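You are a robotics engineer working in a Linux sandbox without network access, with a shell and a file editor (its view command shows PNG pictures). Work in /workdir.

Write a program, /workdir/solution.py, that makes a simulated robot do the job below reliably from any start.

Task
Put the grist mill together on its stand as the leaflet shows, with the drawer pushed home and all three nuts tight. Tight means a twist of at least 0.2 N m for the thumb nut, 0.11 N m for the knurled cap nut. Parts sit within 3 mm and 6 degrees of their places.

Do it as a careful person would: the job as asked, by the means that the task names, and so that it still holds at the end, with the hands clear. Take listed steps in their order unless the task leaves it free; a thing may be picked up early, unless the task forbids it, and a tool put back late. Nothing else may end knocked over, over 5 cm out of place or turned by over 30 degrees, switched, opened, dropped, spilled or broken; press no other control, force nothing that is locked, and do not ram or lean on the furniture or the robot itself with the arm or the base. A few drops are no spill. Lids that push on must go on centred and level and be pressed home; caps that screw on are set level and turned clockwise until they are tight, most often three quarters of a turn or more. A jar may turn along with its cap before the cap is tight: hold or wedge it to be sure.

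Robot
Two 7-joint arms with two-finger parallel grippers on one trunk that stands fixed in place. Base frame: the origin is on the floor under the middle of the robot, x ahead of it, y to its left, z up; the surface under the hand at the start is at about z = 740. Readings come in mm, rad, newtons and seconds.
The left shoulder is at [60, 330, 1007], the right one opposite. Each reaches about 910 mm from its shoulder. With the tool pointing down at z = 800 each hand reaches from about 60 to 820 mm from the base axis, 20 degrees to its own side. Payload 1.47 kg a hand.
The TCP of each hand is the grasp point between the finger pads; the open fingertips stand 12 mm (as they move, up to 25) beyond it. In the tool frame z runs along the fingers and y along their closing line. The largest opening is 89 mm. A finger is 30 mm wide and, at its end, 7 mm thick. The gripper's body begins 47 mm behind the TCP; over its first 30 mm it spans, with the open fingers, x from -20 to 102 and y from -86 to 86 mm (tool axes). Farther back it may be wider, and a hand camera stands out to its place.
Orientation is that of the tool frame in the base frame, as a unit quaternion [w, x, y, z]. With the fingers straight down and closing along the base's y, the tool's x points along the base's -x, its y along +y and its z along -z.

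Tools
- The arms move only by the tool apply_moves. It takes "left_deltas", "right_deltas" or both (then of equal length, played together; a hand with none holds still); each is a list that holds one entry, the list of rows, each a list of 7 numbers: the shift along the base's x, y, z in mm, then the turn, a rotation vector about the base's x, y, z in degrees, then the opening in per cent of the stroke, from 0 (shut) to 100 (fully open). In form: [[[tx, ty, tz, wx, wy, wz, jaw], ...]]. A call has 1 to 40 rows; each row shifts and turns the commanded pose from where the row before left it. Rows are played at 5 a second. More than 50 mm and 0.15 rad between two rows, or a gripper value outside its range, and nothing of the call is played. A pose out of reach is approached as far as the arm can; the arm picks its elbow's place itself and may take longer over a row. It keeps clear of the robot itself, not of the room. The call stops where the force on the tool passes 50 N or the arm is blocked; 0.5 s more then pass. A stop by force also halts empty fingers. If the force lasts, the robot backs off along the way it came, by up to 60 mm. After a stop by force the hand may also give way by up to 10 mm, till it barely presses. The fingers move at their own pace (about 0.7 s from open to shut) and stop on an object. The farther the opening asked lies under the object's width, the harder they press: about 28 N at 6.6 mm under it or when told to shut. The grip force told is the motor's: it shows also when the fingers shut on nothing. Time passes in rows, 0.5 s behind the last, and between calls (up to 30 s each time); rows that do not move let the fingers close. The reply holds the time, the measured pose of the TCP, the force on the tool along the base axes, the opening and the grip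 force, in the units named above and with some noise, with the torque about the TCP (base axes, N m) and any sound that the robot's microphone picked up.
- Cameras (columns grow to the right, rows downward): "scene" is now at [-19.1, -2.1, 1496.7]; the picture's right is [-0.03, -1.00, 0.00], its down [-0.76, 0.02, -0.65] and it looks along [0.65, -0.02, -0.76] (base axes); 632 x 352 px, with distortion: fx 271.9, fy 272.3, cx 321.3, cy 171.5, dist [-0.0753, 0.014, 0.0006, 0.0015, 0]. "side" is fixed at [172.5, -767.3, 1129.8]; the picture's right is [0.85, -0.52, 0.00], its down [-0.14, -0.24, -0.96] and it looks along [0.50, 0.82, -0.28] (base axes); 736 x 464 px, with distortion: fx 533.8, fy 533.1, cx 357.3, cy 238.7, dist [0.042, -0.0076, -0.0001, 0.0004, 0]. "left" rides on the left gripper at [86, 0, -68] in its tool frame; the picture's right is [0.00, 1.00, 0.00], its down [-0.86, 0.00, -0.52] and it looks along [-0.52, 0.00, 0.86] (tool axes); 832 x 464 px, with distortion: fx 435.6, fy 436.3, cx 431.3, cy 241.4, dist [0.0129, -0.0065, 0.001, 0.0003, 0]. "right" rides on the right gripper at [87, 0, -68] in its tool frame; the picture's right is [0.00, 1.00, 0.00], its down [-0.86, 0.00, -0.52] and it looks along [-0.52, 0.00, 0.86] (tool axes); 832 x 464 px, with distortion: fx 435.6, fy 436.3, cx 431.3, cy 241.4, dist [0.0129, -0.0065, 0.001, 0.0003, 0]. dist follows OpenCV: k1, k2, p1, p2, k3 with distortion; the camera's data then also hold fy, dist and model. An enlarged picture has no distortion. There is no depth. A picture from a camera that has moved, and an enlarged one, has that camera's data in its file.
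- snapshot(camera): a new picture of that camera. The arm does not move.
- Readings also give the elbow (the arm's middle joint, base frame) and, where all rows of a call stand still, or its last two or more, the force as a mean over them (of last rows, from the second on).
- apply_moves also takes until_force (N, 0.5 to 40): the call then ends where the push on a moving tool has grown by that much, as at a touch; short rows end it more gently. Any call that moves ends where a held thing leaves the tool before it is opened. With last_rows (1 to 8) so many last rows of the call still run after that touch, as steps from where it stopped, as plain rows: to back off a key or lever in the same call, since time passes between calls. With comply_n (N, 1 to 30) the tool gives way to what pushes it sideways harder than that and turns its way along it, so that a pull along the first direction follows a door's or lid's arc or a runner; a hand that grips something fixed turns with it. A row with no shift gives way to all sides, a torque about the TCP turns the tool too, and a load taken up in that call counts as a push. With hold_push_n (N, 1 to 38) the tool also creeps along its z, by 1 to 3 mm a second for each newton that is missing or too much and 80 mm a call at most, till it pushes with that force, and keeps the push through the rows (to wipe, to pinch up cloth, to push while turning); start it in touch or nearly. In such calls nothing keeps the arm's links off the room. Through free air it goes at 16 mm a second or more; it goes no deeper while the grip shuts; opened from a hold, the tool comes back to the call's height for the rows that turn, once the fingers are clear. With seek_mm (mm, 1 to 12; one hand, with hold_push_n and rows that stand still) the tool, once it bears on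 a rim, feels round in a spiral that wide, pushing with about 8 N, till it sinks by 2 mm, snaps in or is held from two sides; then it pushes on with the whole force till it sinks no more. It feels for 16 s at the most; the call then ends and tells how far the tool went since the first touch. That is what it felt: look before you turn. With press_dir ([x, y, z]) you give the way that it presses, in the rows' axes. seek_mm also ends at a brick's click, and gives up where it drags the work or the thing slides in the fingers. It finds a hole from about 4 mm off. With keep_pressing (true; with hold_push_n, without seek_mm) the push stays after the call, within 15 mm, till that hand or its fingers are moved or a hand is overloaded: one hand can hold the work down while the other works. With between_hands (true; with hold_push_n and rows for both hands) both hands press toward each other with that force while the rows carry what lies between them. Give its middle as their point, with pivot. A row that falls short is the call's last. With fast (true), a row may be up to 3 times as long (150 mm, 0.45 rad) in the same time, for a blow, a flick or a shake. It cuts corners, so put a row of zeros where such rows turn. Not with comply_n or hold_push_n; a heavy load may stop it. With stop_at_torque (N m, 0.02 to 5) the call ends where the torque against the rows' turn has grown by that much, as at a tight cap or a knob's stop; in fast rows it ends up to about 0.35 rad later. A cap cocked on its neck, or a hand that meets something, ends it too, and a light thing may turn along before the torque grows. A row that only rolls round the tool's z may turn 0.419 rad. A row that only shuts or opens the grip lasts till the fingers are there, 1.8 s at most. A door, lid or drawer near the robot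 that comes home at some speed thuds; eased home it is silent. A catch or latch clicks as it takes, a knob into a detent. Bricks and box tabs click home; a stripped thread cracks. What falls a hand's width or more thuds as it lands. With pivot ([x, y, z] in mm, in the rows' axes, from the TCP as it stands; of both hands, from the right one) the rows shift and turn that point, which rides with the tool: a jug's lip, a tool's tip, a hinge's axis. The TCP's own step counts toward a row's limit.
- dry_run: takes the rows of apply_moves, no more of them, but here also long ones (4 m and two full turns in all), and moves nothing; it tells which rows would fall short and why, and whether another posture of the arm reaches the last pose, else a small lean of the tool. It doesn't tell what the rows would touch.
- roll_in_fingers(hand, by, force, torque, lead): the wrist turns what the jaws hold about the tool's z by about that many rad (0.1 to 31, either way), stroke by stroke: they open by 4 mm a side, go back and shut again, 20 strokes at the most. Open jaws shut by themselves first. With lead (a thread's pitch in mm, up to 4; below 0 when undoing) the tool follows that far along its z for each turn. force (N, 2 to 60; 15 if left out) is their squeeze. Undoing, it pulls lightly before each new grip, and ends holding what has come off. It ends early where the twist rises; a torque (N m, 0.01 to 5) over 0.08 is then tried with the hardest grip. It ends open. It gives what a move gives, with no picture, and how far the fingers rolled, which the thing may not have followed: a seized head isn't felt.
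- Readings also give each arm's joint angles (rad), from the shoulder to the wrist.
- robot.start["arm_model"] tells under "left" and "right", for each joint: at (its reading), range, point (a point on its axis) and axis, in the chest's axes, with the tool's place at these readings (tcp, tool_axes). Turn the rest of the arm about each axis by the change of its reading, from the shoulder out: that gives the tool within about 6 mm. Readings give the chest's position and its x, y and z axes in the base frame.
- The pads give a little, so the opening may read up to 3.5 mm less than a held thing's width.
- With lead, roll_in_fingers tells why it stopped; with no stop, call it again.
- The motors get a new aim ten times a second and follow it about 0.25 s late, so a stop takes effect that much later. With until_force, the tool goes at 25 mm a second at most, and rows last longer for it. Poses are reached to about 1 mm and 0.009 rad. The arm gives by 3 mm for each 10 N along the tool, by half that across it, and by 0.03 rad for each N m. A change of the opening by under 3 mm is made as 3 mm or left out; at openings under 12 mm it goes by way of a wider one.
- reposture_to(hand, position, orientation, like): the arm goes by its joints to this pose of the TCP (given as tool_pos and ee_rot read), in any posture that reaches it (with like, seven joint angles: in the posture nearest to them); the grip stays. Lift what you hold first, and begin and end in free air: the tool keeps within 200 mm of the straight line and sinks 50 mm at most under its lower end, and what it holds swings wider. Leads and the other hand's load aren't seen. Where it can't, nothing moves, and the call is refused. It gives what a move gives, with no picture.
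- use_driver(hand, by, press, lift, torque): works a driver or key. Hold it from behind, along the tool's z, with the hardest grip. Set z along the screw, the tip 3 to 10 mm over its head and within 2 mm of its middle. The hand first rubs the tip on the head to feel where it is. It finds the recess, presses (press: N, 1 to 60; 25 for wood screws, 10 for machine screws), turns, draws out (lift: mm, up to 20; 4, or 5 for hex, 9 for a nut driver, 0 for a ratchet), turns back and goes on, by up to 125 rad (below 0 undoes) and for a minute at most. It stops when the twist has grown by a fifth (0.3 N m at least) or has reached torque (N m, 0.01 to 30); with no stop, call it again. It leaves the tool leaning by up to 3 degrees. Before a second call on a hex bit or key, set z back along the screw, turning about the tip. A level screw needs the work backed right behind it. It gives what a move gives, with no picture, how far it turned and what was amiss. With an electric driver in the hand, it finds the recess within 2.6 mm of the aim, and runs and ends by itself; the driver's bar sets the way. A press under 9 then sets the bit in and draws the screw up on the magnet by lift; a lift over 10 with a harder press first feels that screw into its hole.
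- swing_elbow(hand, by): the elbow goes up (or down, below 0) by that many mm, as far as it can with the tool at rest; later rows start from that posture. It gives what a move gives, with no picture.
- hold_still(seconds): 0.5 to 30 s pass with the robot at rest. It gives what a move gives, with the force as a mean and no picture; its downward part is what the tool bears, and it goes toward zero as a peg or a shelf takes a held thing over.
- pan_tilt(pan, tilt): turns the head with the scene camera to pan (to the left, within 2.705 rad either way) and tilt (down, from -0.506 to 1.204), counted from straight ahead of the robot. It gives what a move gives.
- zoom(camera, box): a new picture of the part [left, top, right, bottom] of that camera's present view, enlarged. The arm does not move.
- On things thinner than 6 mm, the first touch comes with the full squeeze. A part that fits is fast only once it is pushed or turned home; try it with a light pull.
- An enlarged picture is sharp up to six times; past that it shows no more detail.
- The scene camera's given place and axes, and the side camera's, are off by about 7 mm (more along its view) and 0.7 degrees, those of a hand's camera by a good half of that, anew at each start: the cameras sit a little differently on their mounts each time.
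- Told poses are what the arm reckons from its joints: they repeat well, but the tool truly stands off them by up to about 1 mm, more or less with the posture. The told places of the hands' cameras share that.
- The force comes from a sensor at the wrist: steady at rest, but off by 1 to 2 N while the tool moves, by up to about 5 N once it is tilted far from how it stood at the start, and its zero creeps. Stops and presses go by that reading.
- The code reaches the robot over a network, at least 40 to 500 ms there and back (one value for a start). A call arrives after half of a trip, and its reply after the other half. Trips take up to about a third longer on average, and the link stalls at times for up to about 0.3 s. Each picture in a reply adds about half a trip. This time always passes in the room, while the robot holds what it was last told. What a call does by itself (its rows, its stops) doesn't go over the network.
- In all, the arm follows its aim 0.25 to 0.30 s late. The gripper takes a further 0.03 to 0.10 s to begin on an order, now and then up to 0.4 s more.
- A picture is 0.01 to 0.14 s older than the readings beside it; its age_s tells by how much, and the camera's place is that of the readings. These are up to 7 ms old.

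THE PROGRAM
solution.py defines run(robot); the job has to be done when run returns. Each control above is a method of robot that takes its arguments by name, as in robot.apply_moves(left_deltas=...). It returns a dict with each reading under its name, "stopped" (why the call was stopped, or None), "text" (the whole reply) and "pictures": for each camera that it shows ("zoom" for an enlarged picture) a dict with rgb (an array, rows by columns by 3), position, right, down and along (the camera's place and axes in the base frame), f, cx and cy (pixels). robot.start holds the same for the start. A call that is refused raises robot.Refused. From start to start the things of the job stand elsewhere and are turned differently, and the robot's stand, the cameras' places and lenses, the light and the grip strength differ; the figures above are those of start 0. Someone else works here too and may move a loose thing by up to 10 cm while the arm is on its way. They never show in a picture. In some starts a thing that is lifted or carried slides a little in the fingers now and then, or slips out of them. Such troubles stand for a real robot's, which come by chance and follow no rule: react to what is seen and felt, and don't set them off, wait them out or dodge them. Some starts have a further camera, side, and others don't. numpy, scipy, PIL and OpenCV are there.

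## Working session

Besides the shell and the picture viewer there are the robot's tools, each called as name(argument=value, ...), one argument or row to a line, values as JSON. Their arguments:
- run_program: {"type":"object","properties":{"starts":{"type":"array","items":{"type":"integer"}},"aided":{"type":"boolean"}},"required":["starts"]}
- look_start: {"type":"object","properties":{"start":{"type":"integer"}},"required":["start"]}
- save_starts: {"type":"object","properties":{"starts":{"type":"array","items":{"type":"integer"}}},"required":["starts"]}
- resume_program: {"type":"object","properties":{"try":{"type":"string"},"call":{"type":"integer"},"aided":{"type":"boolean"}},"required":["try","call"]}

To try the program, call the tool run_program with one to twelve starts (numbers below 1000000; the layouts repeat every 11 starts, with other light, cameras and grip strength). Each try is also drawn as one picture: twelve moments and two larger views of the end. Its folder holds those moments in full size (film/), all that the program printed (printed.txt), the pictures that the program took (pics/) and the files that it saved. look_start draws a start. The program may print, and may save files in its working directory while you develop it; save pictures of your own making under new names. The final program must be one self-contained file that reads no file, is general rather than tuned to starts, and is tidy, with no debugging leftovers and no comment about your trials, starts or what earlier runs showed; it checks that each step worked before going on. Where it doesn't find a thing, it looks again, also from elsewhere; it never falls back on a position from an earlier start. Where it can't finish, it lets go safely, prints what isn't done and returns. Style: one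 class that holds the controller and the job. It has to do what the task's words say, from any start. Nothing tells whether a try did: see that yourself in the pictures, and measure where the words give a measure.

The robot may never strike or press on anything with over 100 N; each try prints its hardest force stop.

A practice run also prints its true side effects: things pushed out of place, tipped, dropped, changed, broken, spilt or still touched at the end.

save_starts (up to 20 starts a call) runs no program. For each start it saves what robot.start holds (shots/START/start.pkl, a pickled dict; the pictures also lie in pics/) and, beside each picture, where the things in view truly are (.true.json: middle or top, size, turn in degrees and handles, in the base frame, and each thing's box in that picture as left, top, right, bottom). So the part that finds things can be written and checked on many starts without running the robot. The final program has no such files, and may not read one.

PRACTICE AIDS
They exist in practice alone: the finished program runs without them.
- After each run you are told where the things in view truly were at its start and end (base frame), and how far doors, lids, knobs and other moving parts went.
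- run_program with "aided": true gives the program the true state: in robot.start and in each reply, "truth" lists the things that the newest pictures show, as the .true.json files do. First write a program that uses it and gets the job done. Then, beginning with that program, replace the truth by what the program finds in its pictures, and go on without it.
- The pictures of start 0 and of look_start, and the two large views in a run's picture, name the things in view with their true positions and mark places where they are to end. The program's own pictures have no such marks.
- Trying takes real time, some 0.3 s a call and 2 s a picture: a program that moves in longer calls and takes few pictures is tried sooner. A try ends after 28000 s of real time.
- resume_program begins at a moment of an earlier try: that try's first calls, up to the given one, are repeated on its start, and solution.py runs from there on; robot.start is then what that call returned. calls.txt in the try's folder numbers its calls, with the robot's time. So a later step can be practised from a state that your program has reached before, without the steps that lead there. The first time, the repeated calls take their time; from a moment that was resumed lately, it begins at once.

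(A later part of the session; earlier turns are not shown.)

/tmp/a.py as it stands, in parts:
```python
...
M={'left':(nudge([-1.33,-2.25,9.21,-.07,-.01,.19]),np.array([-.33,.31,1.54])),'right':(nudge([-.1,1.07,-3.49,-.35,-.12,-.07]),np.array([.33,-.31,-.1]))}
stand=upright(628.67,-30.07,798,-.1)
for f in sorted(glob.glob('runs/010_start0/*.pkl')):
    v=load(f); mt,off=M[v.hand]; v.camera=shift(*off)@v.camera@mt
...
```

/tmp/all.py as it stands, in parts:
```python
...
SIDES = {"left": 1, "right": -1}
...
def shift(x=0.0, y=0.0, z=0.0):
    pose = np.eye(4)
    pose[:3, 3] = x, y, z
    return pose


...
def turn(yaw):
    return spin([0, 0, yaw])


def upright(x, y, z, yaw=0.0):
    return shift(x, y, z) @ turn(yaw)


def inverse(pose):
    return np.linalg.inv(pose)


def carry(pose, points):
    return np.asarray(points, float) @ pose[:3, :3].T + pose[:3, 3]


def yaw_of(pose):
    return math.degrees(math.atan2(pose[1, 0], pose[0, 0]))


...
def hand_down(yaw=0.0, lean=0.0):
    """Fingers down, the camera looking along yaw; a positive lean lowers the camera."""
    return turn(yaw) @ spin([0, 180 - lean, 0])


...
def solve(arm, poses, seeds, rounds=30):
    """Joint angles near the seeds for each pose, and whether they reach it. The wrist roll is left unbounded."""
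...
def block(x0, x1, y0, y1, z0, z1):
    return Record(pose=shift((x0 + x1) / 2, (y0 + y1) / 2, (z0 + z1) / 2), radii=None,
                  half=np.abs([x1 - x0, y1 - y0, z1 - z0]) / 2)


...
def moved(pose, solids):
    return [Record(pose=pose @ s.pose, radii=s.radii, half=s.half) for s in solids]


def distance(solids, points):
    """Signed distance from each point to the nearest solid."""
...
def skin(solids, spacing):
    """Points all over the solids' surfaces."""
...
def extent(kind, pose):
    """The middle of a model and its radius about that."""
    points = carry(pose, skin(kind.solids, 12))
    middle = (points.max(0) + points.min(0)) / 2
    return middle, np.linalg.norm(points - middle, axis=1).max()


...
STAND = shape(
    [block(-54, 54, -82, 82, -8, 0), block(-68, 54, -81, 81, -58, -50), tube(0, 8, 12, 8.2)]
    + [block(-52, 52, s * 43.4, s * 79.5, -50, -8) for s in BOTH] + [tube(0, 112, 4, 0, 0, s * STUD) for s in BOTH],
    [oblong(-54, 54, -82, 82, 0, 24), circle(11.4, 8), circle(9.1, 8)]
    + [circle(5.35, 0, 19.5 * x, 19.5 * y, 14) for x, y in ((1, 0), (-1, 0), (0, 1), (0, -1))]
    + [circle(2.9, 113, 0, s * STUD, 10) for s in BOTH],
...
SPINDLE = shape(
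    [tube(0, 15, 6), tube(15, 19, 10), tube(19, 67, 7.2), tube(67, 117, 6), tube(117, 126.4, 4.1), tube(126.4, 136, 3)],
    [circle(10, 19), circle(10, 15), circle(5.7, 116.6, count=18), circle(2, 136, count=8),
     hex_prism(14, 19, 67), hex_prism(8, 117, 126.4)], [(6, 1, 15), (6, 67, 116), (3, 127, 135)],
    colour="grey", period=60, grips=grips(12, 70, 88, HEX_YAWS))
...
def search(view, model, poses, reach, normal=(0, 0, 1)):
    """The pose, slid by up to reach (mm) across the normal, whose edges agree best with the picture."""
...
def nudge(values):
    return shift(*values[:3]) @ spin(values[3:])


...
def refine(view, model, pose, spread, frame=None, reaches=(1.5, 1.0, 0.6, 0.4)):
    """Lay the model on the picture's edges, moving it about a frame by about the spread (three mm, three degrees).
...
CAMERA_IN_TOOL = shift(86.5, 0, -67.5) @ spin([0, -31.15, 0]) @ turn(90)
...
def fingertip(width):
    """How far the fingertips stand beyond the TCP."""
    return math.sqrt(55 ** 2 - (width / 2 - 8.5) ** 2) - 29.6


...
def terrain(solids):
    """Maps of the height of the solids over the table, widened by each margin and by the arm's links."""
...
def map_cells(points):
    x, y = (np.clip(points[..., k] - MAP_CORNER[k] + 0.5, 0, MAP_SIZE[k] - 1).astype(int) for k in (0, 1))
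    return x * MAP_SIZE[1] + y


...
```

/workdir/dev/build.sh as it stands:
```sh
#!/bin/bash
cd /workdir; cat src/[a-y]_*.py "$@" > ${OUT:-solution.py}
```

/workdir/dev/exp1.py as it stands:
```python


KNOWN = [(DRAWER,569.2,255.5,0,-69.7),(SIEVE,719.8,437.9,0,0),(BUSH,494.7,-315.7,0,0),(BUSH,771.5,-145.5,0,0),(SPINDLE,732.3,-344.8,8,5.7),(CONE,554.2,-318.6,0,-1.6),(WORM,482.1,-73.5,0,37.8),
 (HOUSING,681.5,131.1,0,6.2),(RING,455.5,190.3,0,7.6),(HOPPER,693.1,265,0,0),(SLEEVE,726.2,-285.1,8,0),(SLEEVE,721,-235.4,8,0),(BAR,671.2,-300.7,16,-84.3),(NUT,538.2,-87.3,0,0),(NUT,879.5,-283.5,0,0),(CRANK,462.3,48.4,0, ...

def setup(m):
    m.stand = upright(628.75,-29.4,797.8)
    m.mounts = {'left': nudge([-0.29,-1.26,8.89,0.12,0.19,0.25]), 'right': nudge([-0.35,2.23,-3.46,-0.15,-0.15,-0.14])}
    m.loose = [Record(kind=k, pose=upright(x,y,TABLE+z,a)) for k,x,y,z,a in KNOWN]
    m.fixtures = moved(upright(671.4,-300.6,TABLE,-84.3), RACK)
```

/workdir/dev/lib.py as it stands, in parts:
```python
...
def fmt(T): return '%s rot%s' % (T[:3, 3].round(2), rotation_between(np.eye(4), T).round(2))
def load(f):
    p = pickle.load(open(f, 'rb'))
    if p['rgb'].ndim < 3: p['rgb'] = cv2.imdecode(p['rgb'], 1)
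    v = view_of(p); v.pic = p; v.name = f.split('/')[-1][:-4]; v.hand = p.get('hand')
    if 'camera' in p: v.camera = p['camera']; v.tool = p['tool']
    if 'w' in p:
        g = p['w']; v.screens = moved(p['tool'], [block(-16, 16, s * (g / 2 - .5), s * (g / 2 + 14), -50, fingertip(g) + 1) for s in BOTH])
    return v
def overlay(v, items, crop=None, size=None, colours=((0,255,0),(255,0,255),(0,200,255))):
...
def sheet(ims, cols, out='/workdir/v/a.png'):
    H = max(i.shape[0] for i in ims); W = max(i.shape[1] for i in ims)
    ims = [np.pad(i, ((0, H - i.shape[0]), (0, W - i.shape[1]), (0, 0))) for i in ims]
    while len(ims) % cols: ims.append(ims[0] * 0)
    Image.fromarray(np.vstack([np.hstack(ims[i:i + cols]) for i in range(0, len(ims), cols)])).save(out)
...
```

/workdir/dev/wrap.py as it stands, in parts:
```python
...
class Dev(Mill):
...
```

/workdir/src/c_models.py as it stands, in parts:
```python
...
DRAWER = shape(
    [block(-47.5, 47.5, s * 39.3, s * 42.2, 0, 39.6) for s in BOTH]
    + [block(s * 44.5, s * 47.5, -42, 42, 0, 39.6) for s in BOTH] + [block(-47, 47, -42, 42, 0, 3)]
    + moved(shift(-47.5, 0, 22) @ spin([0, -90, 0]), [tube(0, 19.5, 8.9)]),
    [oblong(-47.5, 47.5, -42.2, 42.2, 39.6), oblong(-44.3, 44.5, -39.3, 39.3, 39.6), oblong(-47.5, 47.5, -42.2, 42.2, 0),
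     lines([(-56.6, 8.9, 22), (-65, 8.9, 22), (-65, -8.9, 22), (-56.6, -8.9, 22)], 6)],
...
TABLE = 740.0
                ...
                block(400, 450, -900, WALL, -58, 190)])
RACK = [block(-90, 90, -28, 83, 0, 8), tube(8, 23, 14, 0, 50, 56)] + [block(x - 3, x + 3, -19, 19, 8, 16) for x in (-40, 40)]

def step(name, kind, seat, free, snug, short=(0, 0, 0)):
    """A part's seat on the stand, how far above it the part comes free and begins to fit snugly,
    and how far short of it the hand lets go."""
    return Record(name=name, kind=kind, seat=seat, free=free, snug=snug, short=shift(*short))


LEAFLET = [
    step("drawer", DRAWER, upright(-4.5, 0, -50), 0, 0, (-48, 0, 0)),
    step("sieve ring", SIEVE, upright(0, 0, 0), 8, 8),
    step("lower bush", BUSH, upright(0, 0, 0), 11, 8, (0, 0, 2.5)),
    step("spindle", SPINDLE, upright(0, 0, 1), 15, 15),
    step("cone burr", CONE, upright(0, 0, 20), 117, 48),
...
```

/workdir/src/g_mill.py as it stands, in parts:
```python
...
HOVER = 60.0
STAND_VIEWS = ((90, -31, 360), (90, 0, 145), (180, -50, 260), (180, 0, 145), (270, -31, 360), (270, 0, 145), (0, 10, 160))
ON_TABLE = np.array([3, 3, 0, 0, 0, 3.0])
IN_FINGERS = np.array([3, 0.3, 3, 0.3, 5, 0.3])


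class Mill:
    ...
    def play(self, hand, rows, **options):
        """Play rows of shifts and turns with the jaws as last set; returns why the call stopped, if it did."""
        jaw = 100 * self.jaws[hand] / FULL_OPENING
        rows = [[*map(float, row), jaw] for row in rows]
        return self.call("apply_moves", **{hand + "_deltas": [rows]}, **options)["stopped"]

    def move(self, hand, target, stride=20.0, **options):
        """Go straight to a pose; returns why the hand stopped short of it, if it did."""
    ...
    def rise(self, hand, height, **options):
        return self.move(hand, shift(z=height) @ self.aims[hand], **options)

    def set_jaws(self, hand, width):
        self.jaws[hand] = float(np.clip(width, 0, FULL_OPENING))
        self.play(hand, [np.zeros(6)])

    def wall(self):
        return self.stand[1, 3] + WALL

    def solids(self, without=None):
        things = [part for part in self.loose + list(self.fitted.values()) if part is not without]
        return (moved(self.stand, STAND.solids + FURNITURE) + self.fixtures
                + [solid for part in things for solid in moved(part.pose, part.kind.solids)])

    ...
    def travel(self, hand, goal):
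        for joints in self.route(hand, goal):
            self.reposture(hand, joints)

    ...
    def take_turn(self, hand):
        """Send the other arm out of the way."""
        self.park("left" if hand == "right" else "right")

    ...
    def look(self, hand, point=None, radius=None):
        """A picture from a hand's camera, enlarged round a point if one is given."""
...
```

run_program(
  starts=[0],
  aided=true,
)

```text
start 0: the program ran to its end; ended at 100 s after 51 calls; force stops 0; side effects: none; picture: runs/011_start0/film.png
truly, at the start (base frame, mm): grits drawer middle [565.0, 263.0, 760.0], turned -160.0 degrees; sieve ring middle [719.0, 437.0, 745.0], turned 85.0 degrees; brass bush middle [494.0, -316.0, 748.0], turned -40.0 degrees; brass bush middle [771.0, -146.0, 748.0], turned 152.0 degrees; mill spindle middle [731.0, -345.0, 816.0], turned -84.0 degrees; cone burr middle [553.0, -319.0, 751.0], turned 148.0 degrees; feed worm middle [481.0, -74.0, 752.0], turned 128.0 degrees; burr housing middle [681.0, 130.0, 758.0], turned 6.0 degrees; ring burr middle [455.0, 190.0, 751.0], turned 8.0 degrees; enamel hopper middle [693.0, 264.0, 763.0], turned 86.0 degrees; spacer sleeve middle [720.0, -236.0, 790.0], turned -84.0 degrees; spacer sleeve middle [725.0, -286.0, 790.0], turned -84.0 degrees; bridge bar middle [671.0, -301.0, 760.0], turned -84.0 degrees; mill crank middle [469.0, 83.0, 759.0], turned 79.0 degrees; thumb nut middle [537.0, -88.0, 746.0], turned -12.0 degrees; thumb nut middle [879.0, -284.0, 746.0], turned 175.0 degrees
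truly, at the end (base frame, mm): grits drawer middle [565.0, 263.0, 760.0], turned -160.0 degrees; sieve ring middle [719.0, 437.0, 745.0], turned 85.0 degrees; brass bush middle [494.0, -316.0, 748.0], turned -40.0 degrees; brass bush middle [771.0, -146.0, 748.0], turned 152.0 degrees; mill spindle middle [731.0, -345.0, 816.0], turned -84.0 degrees; cone burr middle [553.0, -319.0, 751.0], turned 148.0 degrees; feed worm middle [481.0, -74.0, 752.0], turned 128.0 degrees; burr housing middle [681.0, 130.0, 758.0], turned 6.0 degrees; ring burr middle [455.0, 190.0, 751.0], turned 8.0 degrees; enamel hopper middle [693.0, 264.0, 763.0], turned 86.0 degrees; spacer sleeve middle [720.0, -236.0, 790.0], turned -84.0 degrees; spacer sleeve middle [725.0, -286.0, 790.0], turned -84.0 degrees; bridge bar middle [671.0, -301.0, 760.0], turned -84.0 degrees; mill crank middle [469.0, 83.0, 759.0], turned 79.0 degrees; thumb nut middle [537.0, -88.0, 746.0], turned -12.0 degrees; thumb nut middle [879.0, -284.0, 746.0], turned 175.0 degrees
 l  -> [629.9 -19.1 874.5] w0.0 F[0.2, -0.6, -0.5] M[0.1, 0.02, 0.01] j7 -1.02 
#8 look left cal
#9 t17 repos l  -> [629.9 -18.8 996.3] w0.0 F[-0.3, 0.1, 0.3] M[-0.03, -0.02, 0.0] j7 -1.02 
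#10 t21 repos l  -> [541.7 -30.9 955.2] w0.0 F[-0.2, -0.1, 0.0] M[0.04, 0.02, 0.06] j7 1.80 
#12 look left cal
#13 t27 repos l  -> [618.6 -30.9 924.6] w0.0 F[-0.2, -0.3, 0.1] M[0.04, -0.02, 0.01] j7 0.58 
#14 t28 repos l  -> [618.2 -30.7 874.5] w0.0 F[-0.4, 0.4, -0.4] M[-0.05, -0.06, 0.02] j7 0.58 
#16 look left cal
#17 t34 repos l  -> [630.3 -43.2 875.1] w0.0 F[-0.3, -0.4, 0.0] M[0.04, -0.04, 0.01] j7 2.15 
#19 look left cal
#20 t38 repos l  -> [630.1 -42.6 925.8] w0.0 F[-0.1, -0.1, 0.1] M[0.01, -0.02, 0.01] j7 2.14 
#21 t44 repos l  -> [621.2 -30.7 936.8] w0.0 F[0.1, 0.2, -0.1] M[-0.03, 0.01, 0.01] j7 -2.48 
#22 t46 repos l  -> [621.4 -31.3 886.8] w0.0 F[-0.1, -0.3, 0.0] M[0.05, -0.01, 0.03] j7 -2.49 
#24 look left cal
#25 t50 apply r[0. 0. 0. 0. 0. 0.]  -> [ 400.  -330.  1090.1] w0.0 F[0.0, -0.6, 0.3] M[0.07, 0.02, 0.03] j7 0.01 
#26 t51 repos l  -> [621.5 -32.2 936.6] w0.0 F[-0.5, -0.2, 0.0] M[0.02, -0.08, 0.02] j7 -2.50 
#27 t55 repos l  -> [ 400.   329.8 1090. ] w0.0 F[0.3, 0.2, 0.1] M[-0.02, 0.05, 0.02] j7 -0.01 
#28 t58 repos r  -> [ 630.2  -69.1 1075.4] w0.0 F[0.1, -0.2, 0.9] M[-0.05, 0.02, 0.01] j7 -1.42 
#30 look right cal
#31 t63 repos r  -> [630.  -42.7 874.4] w0.0 F[0.3, -0.2, 0.5] M[0.04, 0.04, 0.0] j7 -1.10 
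#33 look right cal
#34 t67 repos r  -> [629.5 -41.8 993.8] w0.0 F[0.0, -0.1, 0.3] M[0.01, 0.01, 0.0] j7 -1.10 
#35 t72 repos r  -> [542.3 -31.2 954.1] w0.0 F[0.0, -1.5, 0.0] M[0.14, 0.01, 0.19] j7 1.84 
#37 look right cal
#38 t77 repos r  -> [618.6 -30.7 924.6] w0.0 F[0.3, -0.3, 0.3] M[0.04, 0.04, -0.01] j7 0.50 
#39 t78 repos r  -> [618.5 -30.6 875.2] w0.0 F[0.2, -0.3, 0.5] M[0.06, 0.03, 0.0] j7 0.50 
#41 look right cal
#42 t83 repos r  -> [ 605.8   -1.7 1076.3] w0.0 F[0.1, -0.4, -0.3] M[0.04, 0.0, 0.01] j7 1.59 
#44 look right cal
#45 t88 repos r  -> [629.9 -19.8 874.4] w0.0 F[0.1, 0.0, 0.2] M[0.02, 0.03, 0.0] j7 2.07 
#47 look right cal
#48 t92 repos r  -> [630.7 -19.5 924.4] w0.0 F[0.3, -0.2, 0.0] M[0.04, 0.05, -0.01] j7 2.07 
#49 t98 repos r  -> [621.7 -31.6 887.6] w0.0 F[0.1, -0.3, 0.5] M[0.04, 0.03, 0.0] j7 -2.57 
#51 look right cal
[628.49 -29.91 798.  ] rot[ 0.  0. -0.] {'left': ('[-2.19 -2.42  9.34] rot[-0.06  0.18  0.08]', array([-0.29,  0.16,  1.78])), 'right': ('[ 0.03  1.33 -3.61] rot[-0.32 -0.16 -0.17]', array([ 0.29, -0.16, -0.22]))}
```

```bash
cd /workdir; sed -i "s/^M=.*/M={'left':(nudge([-2.19,-2.42,9.34,-.06,.18,.08]),np.array([-.29,.16,1.78])),'right':(nudge([.03,1.33,-3.61,-.32,-.16,-.17]),np.array([.29,-.16,-.22]))}/; s/^stand=.*/stand=upright(628.49,-29.91,798,0)/; s/010_start0/011_start0/" /tmp/a.py; cat >> /tmp/a.py <<'E'
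ims=[]
for f in sorted(glob.glob('runs/011_start0/*.pkl'))[:12]:
    v=load(f); mt,off=M[v.hand]; v.camera=shift(*off)@v.camera@mt
    ims.append(overlay(v,[(STAND,stand)],size=(624,348)))
sheet(ims,3)
E
python3 /tmp/a.py
```

```text
0005_cal left [ 0.12 -0.38 -0.    0.    0.    0.2 ] 0.79 [ 0.11 -0.46 -0.51  0.04  0.07  0.14] 0.80
0008_cal left [-0.1   0.01  0.    0.   -0.    0.09] 0.79 [-0.09  0.02  0.11  0.02  0.01  0.07] 0.80
0012_cal left [-0.83 -0.89 -0.   -0.    0.    0.14] 0.65 [-0.87 -0.84  0.16 -0.19  0.23 -0.03] 0.68
0016_cal left [ 0.09  0.01 -0.   -0.   -0.   -0.11] 0.76 [ 0.08  0.05 -0.14 -0.26 -0.04  0.12] 0.81
0019_cal left [-0.1   0.18 -0.   -0.   -0.    0.13] 0.75 [-0.07  0.02 -0.22 -0.06 -0.02  0.08] 0.76
0024_cal left [ 0.07 -0.07  0.    0.   -0.    0.14] 0.76 [ 0.15 -0.04  0.03 -0.04 -0.24  0.12] 0.79
0030_cal right [ 0.22 -0.27  0.   -0.    0.   -0.22] 0.66 [ 0.26 -0.36  0.59 -0.04  0.28 -0.06] 0.68
0033_cal right [ 0.04  0.05 -0.   -0.    0.   -0.01] 0.88 [ 0.04  0.02 -0.05 -0.02 -0.   -0.01] 0.88
0037_cal right [ 0.04  0.36  0.    0.   -0.    0.08] 0.75 [-0.    0.38  0.16  0.07 -0.04  0.11] 0.76
0041_cal right [-0.21 -0.06  0.    0.    0.    0.02] 0.85 [-0.15 -0.07  0.2   0.09 -0.05 -0.05] 0.86
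0044_cal right [-0.01 -0.06  0.   -0.   -0.    0.  ] 0.86 [-0.01 -0.06 -0.02  0.   -0.01  0.  ] 0.86
0047_cal right [ 0.02  0.04  0.    0.   -0.   -0.12] 0.80 [ 0.02 -0.03  0.14  0.04 -0.1  -0.05] 0.81
0051_cal right [-0.14 -0.04 -0.   -0.    0.   -0.02] 0.81 [-0.03 -0.05 -0.21 -0.05 -0.06 -0.07] 0.81
004_drawer_pre left [566.95 255.32 740.  ] 0.70 
015_drawer_shut left [568.  255.2 740. ] 0.58 [-23.77  40.18  16.8 ]
024_drawer_stand left 0 0.00
039_sieve_ring_pre left [718.87 437.88 740.  ] 0.81 
050_sieve_ring_shut left [719.49 438.34 740.  ] 0.65 [-0.04 -0.1  19.58]
055_sieve_ring_stand left [-0.16 -0.33 -0.   -0.   -0.    0.15] 0.74
066_sieve_ring_after left [628.   -30.26 797.8 ] 0.70 
070_lower_bush_pre right [ 495.28 -316.41  740.  ] 0.86 
080_lower_bush_shut right [ 494.51 -315.63  740.  ] 0.77 [ 0.25  0.25 22.38]
085_lower_bush_stand right [ 0.01  0.3  -0.   -0.    0.   -0.15] 0.75
094_lower_bush_after right [628.28 -29.49 797.8 ] 0.76 
098_spindle_pre right [ 731.61 -345.12  748.  ] 0.77 
109_spindle_shut right [ 731.79 -345.14  748.  ] 0.86 [1.58 0.14 5.98]
115_spindle_stand right [ 0.04  0.17 -0.   -0.   -0.   -0.04] 0.66
126_spindle_after right [627.42 -31.53 798.8 ] 0.72 
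131_cone_burr_pre left [ 554.13 -319.69  740.  ] 0.64 
141_cone_burr_shut left [ 551.83 -321.4   740.  ] 0.72 [-13.53  -0.11  23.72]
146_cone_burr_stand left [-0.13  0.3  -0.    0.    0.   -0.21] 0.54
159_cone_burr_after left [628.37 -29.95 817.8 ] 0.44 
162_feed_worm_pre left [489.23 -68.58 740.  ] 0.15 
173_feed_worm_shut left [485.05 -72.76 740.  ] 0.22 [-4.86  2.28 23.46]
```

View /workdir/v/a.png

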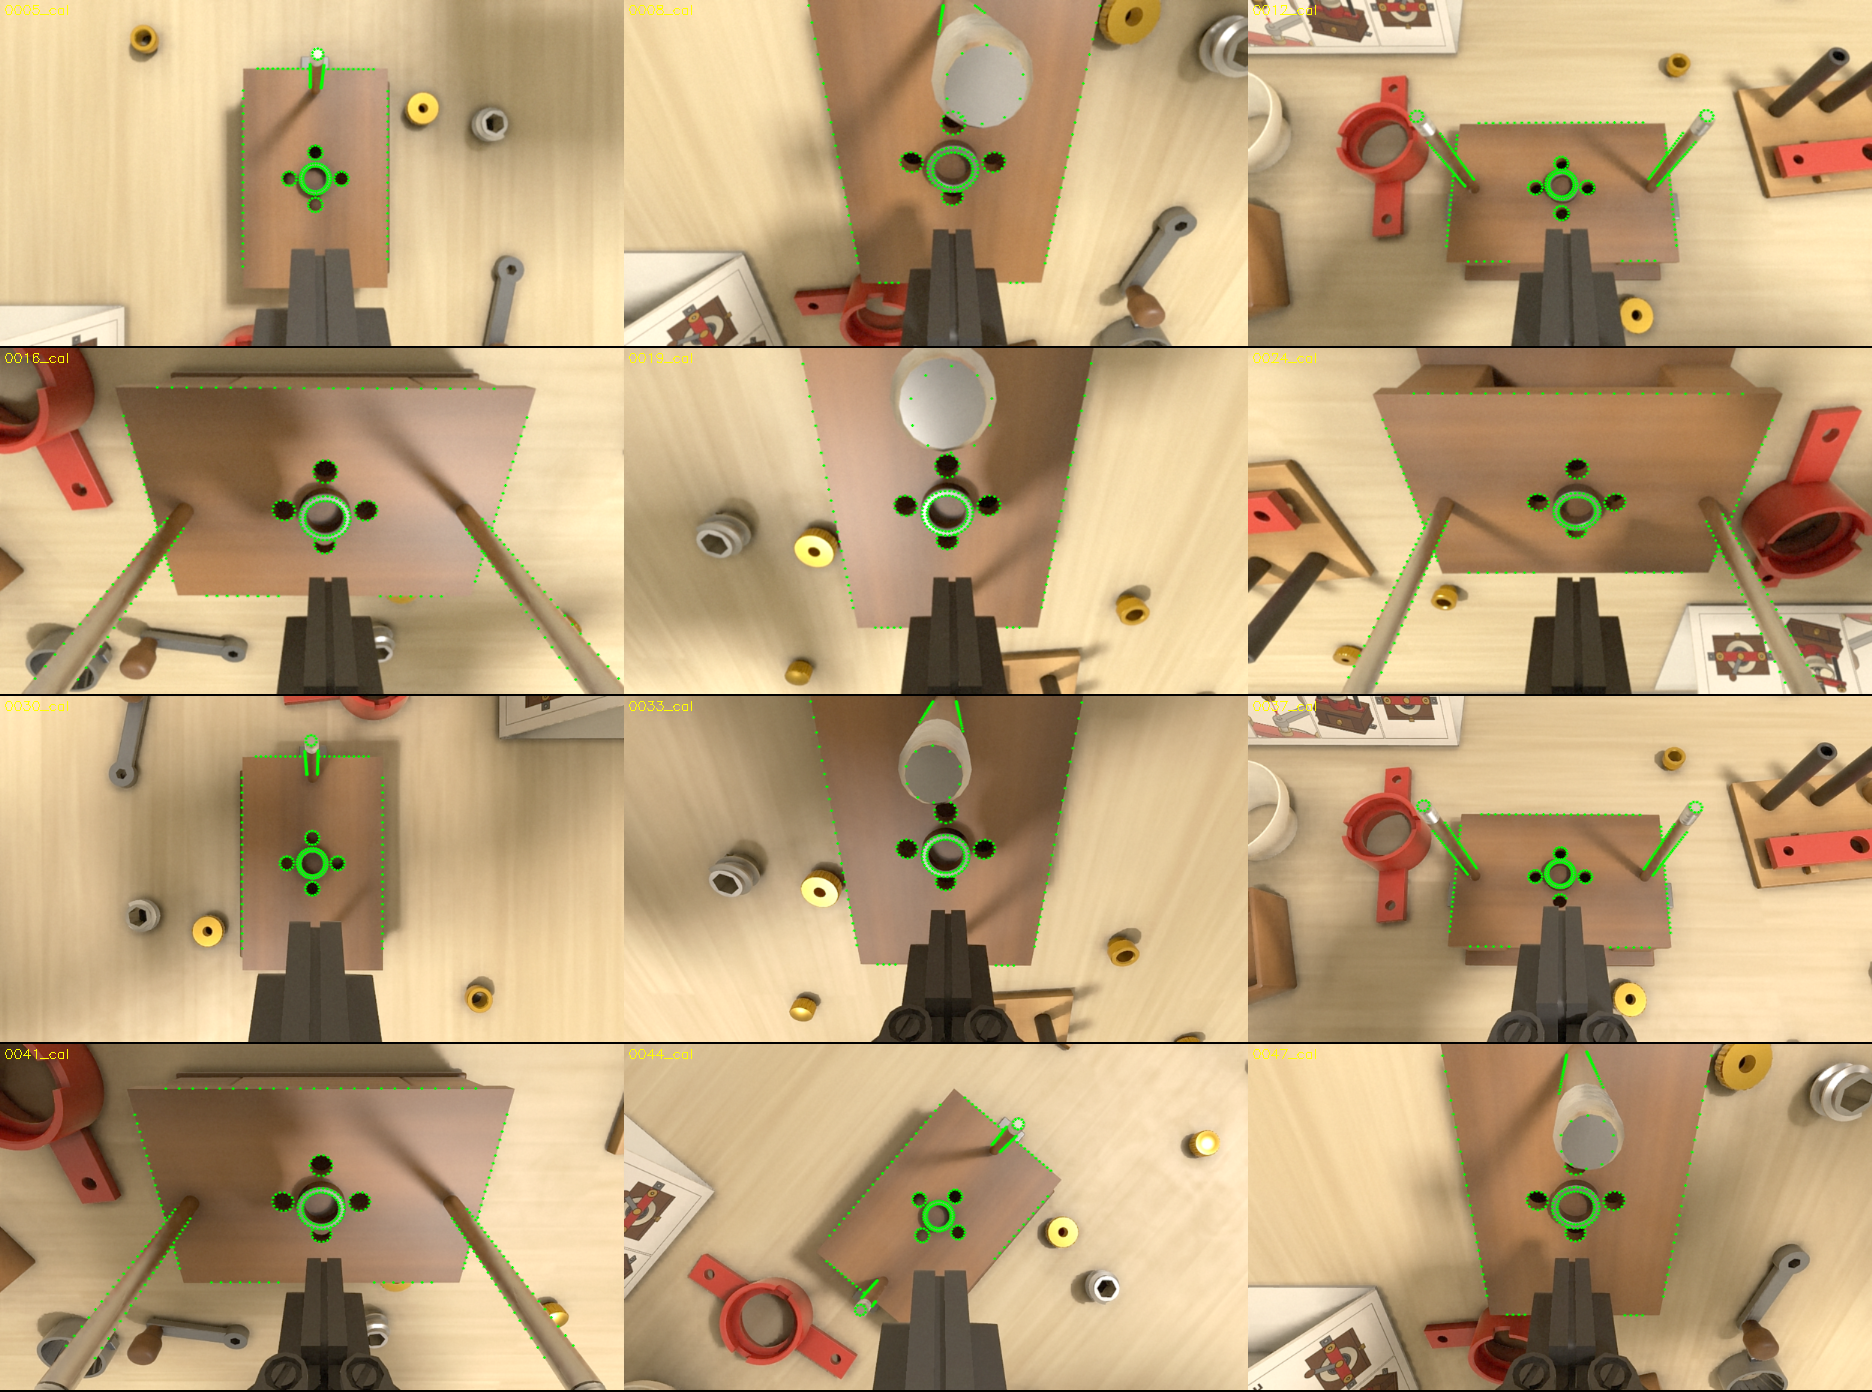

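```bash
cd /workdir; cat > /tmp/b.py <<'E'
exec(open('/workdir/dev/lib.py').read())
M={'left':(nudge([-2.19,-2.42,9.34,-.06,.18,.08]),np.array([-.29,.16,1.78])),'right':(nudge([.03,1.33,-3.61,-.32,-.16,-.17]),np.array([.29,-.16,-.22]))}
stand=upright(628.49,-29.91,798,0)
ims=[]
for f in sorted(glob.glob('runs/009_start0/*spindle*.pkl')):
    v=load(f); mt,off=M[v.hand]
    tool=v.camera@inverse(CAMERA_IN_TOOL); tool[:3,3]=v.pic['tool'][:3,3]+off; v.camera=tool@CAMERA_IN_TOOL@mt
    p=v.pic['pose']; k=SPINDLE
    if 'after' in f: p=upright(628.4,-29.8,799,yaw_of(p))
    a=refine(v,k,search(v,k,[p],5),[3,3,3,1,1,3])
    print(v.name,fmt(p),fmt(a.pose),a.score, fmt(tool))
    if 'stand' not in f: ims.append(overlay(v,[(k,p),(k,a.pose)]))
sheet(ims,2)
E
python3 /tmp/b.py
```

```text
098_spindle_pre [ 732.41 -344.33  748.  ] rot[-0.   -0.   66.25] [ 731.82 -345.33  748.66] rot[-0.01 -0.3  66.11] 0.8015546987630545 [ 732.49 -343.66  903.08] rot[-97.41 151.35   0.08]
109_spindle_shut [ 732.01 -344.15  748.  ] rot[-0.   -0.   66.25] [ 731.55 -345.35  748.4 ] rot[ 0.13  0.38 64.01] 0.9202261024839377 [ 732.59 -343.76  841.98] rot[  98.21 -150.49   -0.4 ]
114_spindle_held [628.58 -29.88 830.8 ] rot[-0.25 -0.1  59.98] [628.19 -30.7  831.48] rot[ 0.19 -0.21 57.84] 0.8454620166286111 [628.89 -29.26 924.78] rot[  89.79 -155.98    0.02]
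115_spindle_stand [628.58 -29.88 830.8 ] rot[-0.25 -0.1  59.98] [628.24 -30.67 831.22] rot[ 0.14 -0.16 57.99] 0.8224989386767159 [628.89 -29.26 924.78] rot[-89.8  156.    -0.03]
126_spindle_after [628.4 -29.8 799. ] rot[ 0.    0.   59.53] [627.66 -31.67 797.94] rot[-0.4   0.4  58.92] 0.7573611853461166 [628.89 -28.96 920.18] rot[  89.54 -155.66   -0.61]
```

View /workdir/v/a.png

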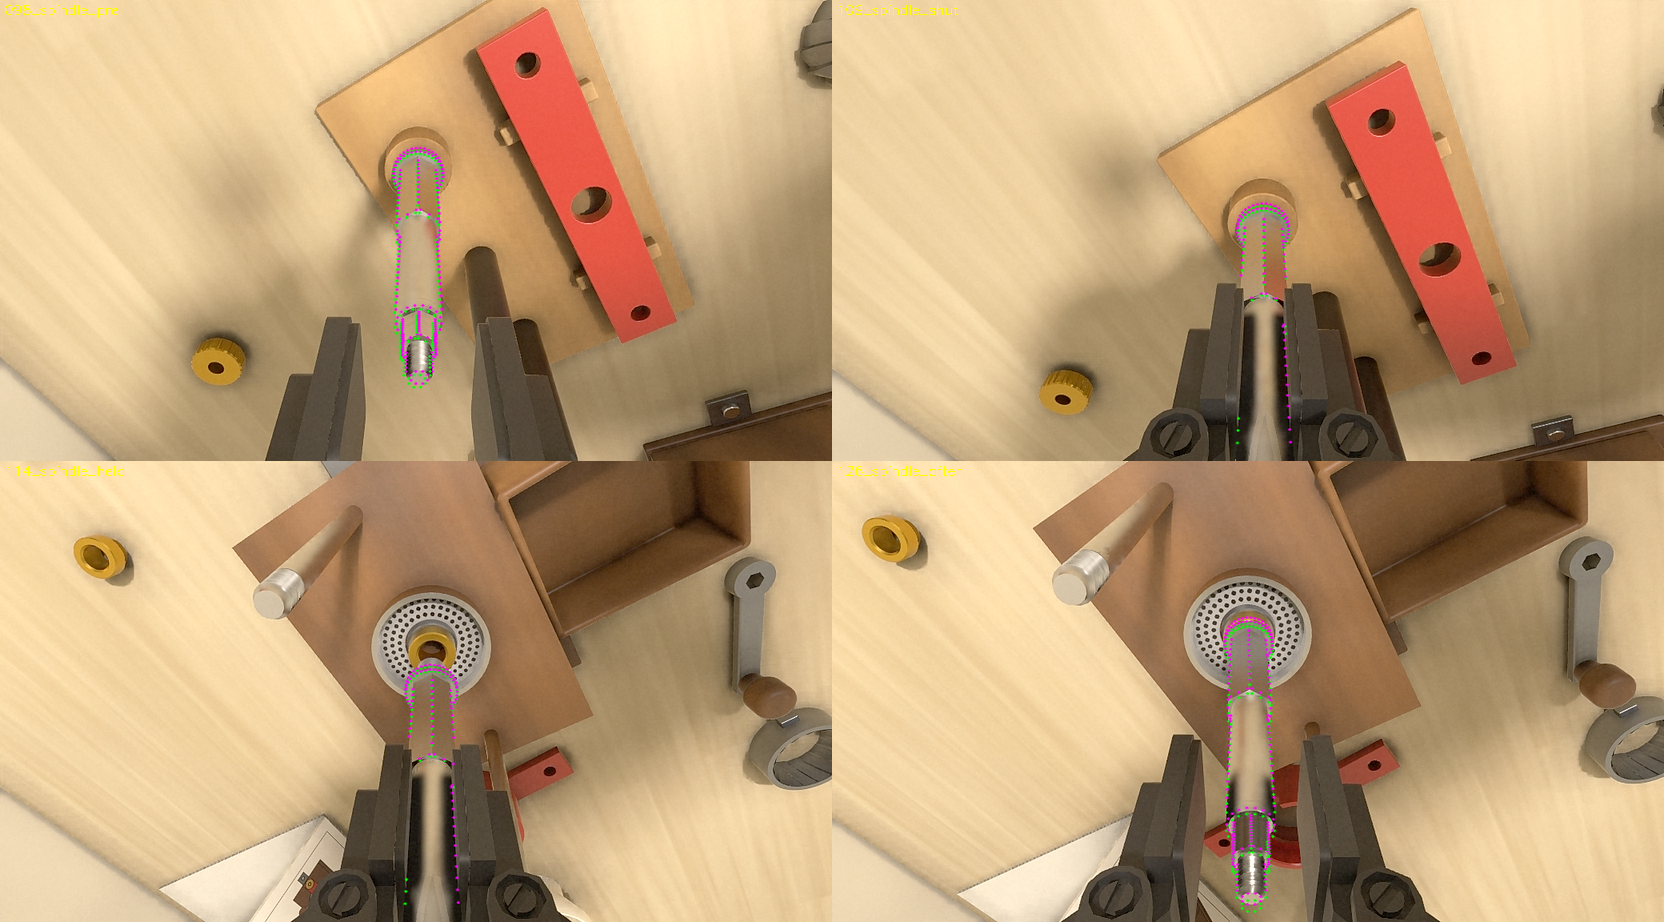

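```bash
cd /workdir; python3 - <<'E'
p='/workdir/src/g_mill.py'; s=open(p).read()
s=s.replace("STAND_VIEWS = ((90, -31, 360), (90, 0, 145), (180, -50, 260), (180, 0, 145), (270, -31, 360), (270, 0, 145), (0, 10, 160))","STAND_VIEWS = ((90, -31, 330), (135, 0, 155), (180, -31, 260), (225, 0, 155), (270, -15, 300), (315, 0, 155), (20, 10, 170))")
s=s.replace("IN_FINGERS = np.array([3, 0.3, 3, 0.3, 5, 0.3])\n","")
open(p,'w').write(s)
E
cat > src/h_job.py <<'E'

    def inspect(self, hand, part, reach=6):
        """Fit a part that should stand at about its pose, in an enlarged picture."""
        middle, radius = extent(part.kind, part.pose)
        view = self.look(hand, middle, radius + reach + 3)
        view.screens += self.solids(part)
        start = search(view, part.kind, [part.pose @ turn(a) for a in ((-6, 0, 6) if part.kind.period else (0,))], reach)
        return refine(view, part.kind, start, ON_TABLE * [1, 1, 1, 1, 1, part.kind.period > 0])

    def check_load(self, hand, view):
        """Find how the held part sits in the fingers now."""
        load = self.held[hand]
        pose, frame = view.tool @ load.in_hand, view.tool.copy()
        frame[:3, 3] = carry(pose, load.grip.point)
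        still = refine(view, load.kind, pose, [0.15, 0.3, 0.15, 0.3, 0.3, 0.5], frame)
        slid = refine(view, load.kind, pose, [3, 0.3, 3, 0.3, 5, 0.5], frame, (4, 2.5, 1.5, 1, 0.6, 0.4))
        print("   load still %.2f" % still.score, getattr(still, "values", 0), "slid %.2f" % slid.score, getattr(slid, "values", 0))
        load.in_hand = inverse(view.tool) @ (slid if slid.score > still.score + 0.12 else still).pose

    def take_aim(self, hand, goal):
        """The goal on the stand as it lies in the same picture as the held part."""
        view, load = self.look(hand), self.held[hand]
        view.screens += [solid for part in self.fitted.values() for solid in moved(part.pose, part.kind.solids)]
        self.check_load(hand, view)
        view.screens += moved(view.tool @ load.in_hand, load.kind.solids)
        stand = refine(view, STAND, self.stand, [1, 1, 0, 0, 0, 0.1])
        print("   stand %.2f" % stand.score, getattr(stand, "values", 0), len(stand.points))
        return stand.pose @ inverse(self.stand) @ goal if stand.score > 0.4 else goal

    # ------------------------------------------------------------ handling

    def fetch(self, plan):
        hand, part = plan.hand, plan.part
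        self.take_turn(hand)
        self.set_jaws(hand, plan.width)
        self.travel(hand, plan.pick)
        part.pose = part.pose @ plan.turn
        seen = self.inspect(hand, part)
        print("   seen %.2f" % seen.score, fmt(inverse(part.pose) @ seen.pose))
        part.pose = seen.pose
        target = part.pose @ plan.pose
        self.move(hand, shift(z=HOVER - 10) @ target)
        if self.move(hand, target, until_force=6):
            raise RuntimeError("something is in the way of the fingers")
        self.set_jaws(hand, 0)
        view = self.look(hand)
        gripped = refine(view, part.kind, search(view, part.kind, [part.pose], 3), ON_TABLE * [1, 1, 1, 1, 1, part.kind.period > 0])
        in_hand = inverse(view.tool) @ gripped.pose
        print("   gripped %.2f" % gripped.score, fmt(inverse(part.pose) @ gripped.pose), "in hand", carry(in_hand, plan.grip.point) - carry(inverse(plan.pose), plan.grip.point))
        self.loose = [other for other in self.loose if other is not part]
        self.held[hand] = Record(kind=part.kind, in_hand=in_hand, grip=plan.grip)
        if self.rise(hand, HOVER, until_force=12):
            raise RuntimeError("the part is caught")

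    def bring(self, hand, pose, **options):
        """Move the held part straight to a pose."""
        return self.move(hand, pose @ inverse(self.held[hand].in_hand), **options)

    def load_pose(self, hand):
        return self.tool(hand) @ self.held[hand].in_hand

    def let_go(self, hand, height):
        width = self.held[hand].grip.width
        self.set_jaws(hand, width + 6)
        self.held[hand] = None
        self.rise(hand, 12, until_force=8)
        self.set_jaws(hand, width + 14)
        self.rise(hand, height - 12, until_force=8)

    def free_spots(self, part):
        """Places near a part where it can stand with room round it."""
        taken = terrain(self.solids(part) + moved(self.stand, [DRAWER_LANE]))[0] > 0
        room = cv2.distanceTransform((~taken).astype(np.uint8), cv2.DIST_L2, 3).ravel()
        middle, radius = extent(part.kind, part.pose)
        spots = np.array([(x, y) for x in range(360, 601, 20) for y in range(-440, int(self.wall()) - 180, 20)])
        costs = np.hypot(*(spots - middle[:2]).T) + 12 * np.maximum(radius + 55 - room[map_cells(spots)], 0)
        for _ in range(4):
            spot = spots[costs.argmin()]
            yield shift(*(spot - middle[:2]), TABLE - part.pose[2, 3]) @ part.pose
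            costs[np.hypot(*(spots - spot).T) < 90] = np.inf

    def set_aside(self, part):
        plan = next(filter(None, (self.plan(part, spot, HOVER) for spot in self.free_spots(part))), None)
        if not plan:
            raise RuntimeError("there is no way to move a part")
        self.fetch(plan)
        self.travel(plan.hand, plan.put)
        self.bring(plan.hand, shift(z=-3) @ plan.goal, until_force=5)
        x, y, _ = self.load_pose(plan.hand)[:3, 3]
        self.loose.append(Record(kind=part.kind, pose=upright(x, y, TABLE, yaw_of(plan.goal))))
        self.let_go(plan.hand, HOVER)

    def clear_lane(self):
        lane = moved(self.stand, [DRAWER_LANE])
        for part in list(self.loose):
            if part.kind is not DRAWER and distance(lane, carry(part.pose, skin(part.kind.solids, 5))).min() < 0:
                self.set_aside(part)

    def choose(self, step, **options):
        goal, lift = self.stand @ step.seat @ step.short, step.free + 15 - step.short[2, 3] if step.free else HOVER
        plans = [self.plan(part, goal, lift, **options) for part in self.loose if part.kind is step.kind]
        return min(filter(None, plans), key=lambda plan: plan.cost, default=None)

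    def slide_in_drawer(self, step):
        self.clear_lane()
        plan = self.choose(step)
        hand, seat = plan.hand, self.stand @ step.seat
        self.fetch(plan)
        above = seat @ shift(-104, 0, 45) @ inverse(self.held[hand].in_hand)
        self.travel(hand, solve(self.arms[hand], above[None], [plan.put])[0][0])
        seat = self.take_aim(hand, seat)
        self.bring(hand, seat @ shift(-104, 0, 40))
        if self.bring(hand, seat @ shift(-104, 0, 1.2), until_force=6):
            raise RuntimeError("something lies before the drawer's slot")
        self.bring(hand, seat @ shift(-48, 0, 1.2), until_force=8)
        print("   AT", fmt(inverse(seat) @ self.load_pose(hand)))
        self.let_go(hand, 50)
        self.set_jaws(hand, 0)
        push = seat @ shift(-82, 0, 14 + fingertip(0)) @ hand_down()
        self.move(hand, shift(-58, 0, 50) @ push)
        self.move(hand, shift(-58, 0, 0) @ push, until_force=6)
        for force in (10, 20, 30):
            self.move(hand, shift(10) @ push, stride=5, until_force=force)
            print("   pushed to", fmt(inverse(push) @ self.tool(hand)))
        self.move(hand, shift(-15) @ push)
        self.rise(hand, 70)
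        self.fitted[step.name] = Record(kind=DRAWER, pose=seat)

    def drop_in(self, step):
        plan = self.choose(step)
        hand = plan.hand
        print("PLAN", step.name, hand, "lean", plan.lean, "cost %.1f" % plan.cost)
        self.fetch(plan)
        self.travel(hand, plan.put)
        seat = self.take_aim(hand, plan.goal @ inverse(step.short))
        end = step.short[2, 3] if step.short[2, 3] > 5 else -3

        def height():
            print("   AT", fmt(inverse(seat) @ self.load_pose(hand)))
            return self.load_pose(hand)[2, 3] - seat[2, 3]

        self.bring(hand, shift(z=step.free + 8) @ seat)
        for _ in range(4):
            self.bring(hand, shift(z=end) @ seat, stride=5, until_force=7)
            if height() < max(end, 0) + 1.5:
                break
            self.look(hand)
            self.play(hand, [np.zeros(6)] * 3, hold_push_n=10, seek_mm=3, press_dir=[0, 0, -1])
            self.aims[hand] = self.tool(hand)
            if height() < max(end, 0) + 1.5:
                break
        else:
            raise RuntimeError("it doesn't go in")
        part = self.fitted[step.name] = Record(kind=step.kind, pose=seat)
        self.let_go(hand, max(30, step.free + 5 - max(end, 0)))
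        after = self.inspect(hand, part, 3)
        print("   after %.2f" % after.score, fmt(inverse(seat) @ after.pose))
E
python3 - <<'E'
p='/workdir/src/c_models.py'; s=open(p).read()
s=s.replace("RACK = [","DRAWER_LANE = block(-188, -54, -68, 68, -58, 0)\nRACK = [")
open(p,'w').write(s)
E
cat > dev/exp4.py <<'E'


def show(m, key=''):
    print('   TRUTH', [(t['name'], t['centre'], t['yaw'], t['tilt'], t['foot_top_z']) for t in m.truth if abs(t['centre'][0] - m.stand[0, 3]) < 60 and abs(t['centre'][1] - m.stand[1, 3]) < 80 and key in t['name']])


def setup0(m):
    setup(m); m.stand = upright(628.49, -29.91, 798)
    m.mounts = {'left': nudge([-2.19,-2.42,9.34,-.06,.18,.08]), 'right': nudge([.03,1.33,-3.61,-.32,-.16,-.17])}
    m.offsets = {'left': np.array([-.29,.16,1.78]), 'right': np.array([.29,-.16,-.22])}
    m.aims = {h: m.tool(h) for h in SIDES}
E
cat > dev/exp5.py <<'E'


def run(robot):
    m = Dev(robot); setup0(m)
    m.tag = 'drawer'; m.slide_in_drawer(LEAFLET[0]); m.look('left'); m.look('right'); show(m)
    for st in LEAFLET[1:12]:
        m.tag = st.name; m.drop_in(st); show(m, st.name.split()[-1])
    pickle.dump([(name, p.pose) for name, p in m.fitted.items()], open('fitted.pk', 'wb'))
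    print([(p.pose[:3, 3], yaw_of(p.pose)) for p in m.loose])
E
dev/build.sh dev/wrap.py dev/exp1.py dev/exp4.py dev/exp5.py; python3 -c "import solution"
```

```text
(no output)
```

run_program(
  starts=[0],
  aided=true,
)

```text
start 0: the program ran to its end; ended at 760 s after 347 calls; force stops 0; side effects: none; picture: runs/012_start0/film.png
truly, at the start (base frame, mm): grits drawer middle [565.0, 263.0, 760.0], turned -160.0 degrees; sieve ring middle [719.0, 437.0, 745.0], turned 85.0 degrees; brass bush middle [494.0, -316.0, 748.0], turned -40.0 degrees; brass bush middle [771.0, -146.0, 748.0], turned 152.0 degrees; mill spindle middle [731.0, -345.0, 816.0], turned -84.0 degrees; cone burr middle [553.0, -319.0, 751.0], turned 148.0 degrees; feed worm middle [481.0, -74.0, 752.0], turned 128.0 degrees; burr housing middle [681.0, 130.0, 758.0], turned 6.0 degrees; ring burr middle [455.0, 190.0, 751.0], turned 8.0 degrees; enamel hopper middle [693.0, 264.0, 763.0], turned 86.0 degrees; spacer sleeve middle [720.0, -236.0, 790.0], turned -84.0 degrees; spacer sleeve middle [725.0, -286.0, 790.0], turned -84.0 degrees; bridge bar middle [671.0, -301.0, 760.0], turned -84.0 degrees; mill crank middle [469.0, 83.0, 759.0], turned 79.0 degrees; thumb nut middle [537.0, -88.0, 746.0], turned -12.0 degrees; thumb nut middle [879.0, -284.0, 746.0], turned 175.0 degrees
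truly, at the end (base frame, mm): grits drawer middle [615.0, -31.0, 766.0], turned -90.0 degrees; sieve ring middle [628.0, -30.0, 803.0], turned 174.0 degrees; brass bush middle [628.0, -30.0, 806.0], turned -131.0 degrees; brass bush middle [771.0, -146.0, 748.0], turned 152.0 degrees; mill spindle middle [629.0, -30.0, 867.0], turned -90.0 degrees; cone burr middle [629.0, -30.0, 829.0], turned -150.0 degrees; feed worm middle [629.0, -31.0, 852.0], turned 150.0 degrees; burr housing middle [628.0, -31.0, 816.0], turned 90.0 degrees; ring burr middle [629.0, -30.0, 832.0], turned 90.0 degrees; enamel hopper middle [628.0, -30.0, 857.0], turned 57.0 degrees; spacer sleeve middle [628.0, -96.0, 848.0], turned -73.0 degrees; spacer sleeve middle [628.0, 36.0, 848.0], turned 98.0 degrees; bridge bar middle [628.0, -30.0, 894.0], turned 90.0 degrees; mill crank middle [360.0, 99.0, 759.0], turned 79.0 degrees; thumb nut middle [560.0, -180.0, 746.0], turned 3.0 degrees; thumb nut middle [879.0, -284.0, 746.0], turned 175.0 degrees
. ] w41.9 F[0.0, -0.5, 0.6] M[0.06, 0.01, 0.02] j7 -1.61 
#329 t722 apply r[0. 0. 0. 0. 0. 0.]  -> [ 670.9 -301.5  781.3] w28.2 F[0.4, -0.3, 0.5] M[-0.02, 0.04, 0.03] j7 -1.61 
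#331 look right bridge bar
   gripped 0.88 [-0.54 -0.08  0.  ] rot[-0.    0.    0.01] in hand [ 0.58  0.27 -0.35]
#332 t728 apply r[ 0.  0. 60.  0.  0.  0.] {'until_force': 12} -> [ 671.2 -301.8  841.8] w28.2 F[0.0, -0.3, -1.9] M[0.04, 0.02, 0.01] j7 -1.61 
#333 t733 repos r  -> [ 543.3  -75.2 1015.6] w28.2 F[0.1, -0.4, -1.6] M[0.06, 0.02, 0.02] j7 2.05 
#334 t735 repos r  -> [628.7 -30.  975.3] w28.2 F[-0.1, -0.4, -1.7] M[0.06, -0.01, 0.02] j7 2.05 
#336 look right bridge bar
   load still 0.89 [ 0.08 -0.17 -0.06  0.02  0.06  0.03] slid 0.89 [ 0.11 -0.17 -0.19  0.01  0.15  0.03]
   stand 0.76 [ 0.42 -0.   -0.    0.   -0.   -0.02] 22
#337 t738 apply r[ 0.5  0.6 -7.4  0.2 -0.1 -0. ]  -> [629.4 -29.4 968.7] w28.2 F[0.3, -0.5, -1.2] M[0.08, 0.04, 0.02] j7 2.05 
#338 t742 apply r[  0.   0. -57.   0.   0.   0.] {'until_force': 7} -> [629.4 -29.2 923.1] w28.2 F[-0.2, -0.6, 0.2] M[0.07, 0.03, 0.01] j7 2.05 stopped in row 12 (right hand): TOUCH
   AT [ 0.15 -0.38  8.86] rot[0.06 0.01 0.01]
#340 look right bridge bar
#341 t750 apply r[0. 0. 0. 0. 0. 0.] {'hold_push_n': 10, 'seek_mm': 3, 'press_dir': [0, 0, -1]} -> [628.6 -30.2 915.2] w28.2 F[-0.2, -0.8, 1.0] M[0.19, 0.04, 0.03] j7 2.05 stopped in row 3 (right hand): it sank and bears again, or is held from two sides; the commanded pose is now the measured one
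     TEXT ['the right tool went since the first touch: [-0.5, -0.9, -8.1]']
   AT [-0.74  0.32  0.96] rot[-0.18 -0.23 -0.16]
#342 t752 apply r[0. 0. 0. 0. 0. 0.]  -> [628.7 -30.1 915.2] w33.6 F[0.1, -0.4, 0.6] M[0.05, 0.03, 0.02] j7 2.05 
#343 t753 apply r[ 0.  0. 12.  0.  0.  0.] {'until_force': 8} -> [628.6 -30.  927.7] w33.6 F[0.1, -0.4, 0.2] M[0.05, 0.03, 0.01] j7 2.05 
#344 t755 apply r[0. 0. 0. 0. 0. 0.]  -> [628.6 -30.  927.4] w41.6 F[0.1, -0.4, 0.1] M[0.04, 0.02, 0.01] j7 2.05 
#345 t757 apply r[ 0.  0. 39.  0.  0.  0.] {'until_force': 8} -> [628.7 -30.1 966.2] w41.6 F[0.3, -0.4, 0.3] M[0.05, 0.05, 0.01] j7 2.05 
#347 look right bridge bar
   after 0.79 [0.5  0.26 0.  ] rot[-0.  -0.  -0.2]
   TRUTH [('bridge bar', [628.0, -30.0, 894.0], 90.0, 0, [890.0, 898.0])]
[(array([ 771.5, -145.5,  740. ]), 0.0), (array([ 879.5, -283.5,  740. ]), 0.0), (array([ 493.7, -225.5,  740. ]), 0.0), (array([ 559.99, -180.08,  740.  ]), 14.999999999999998), (array([353.26,  65.48, 740.  ]), 78.8)]
```

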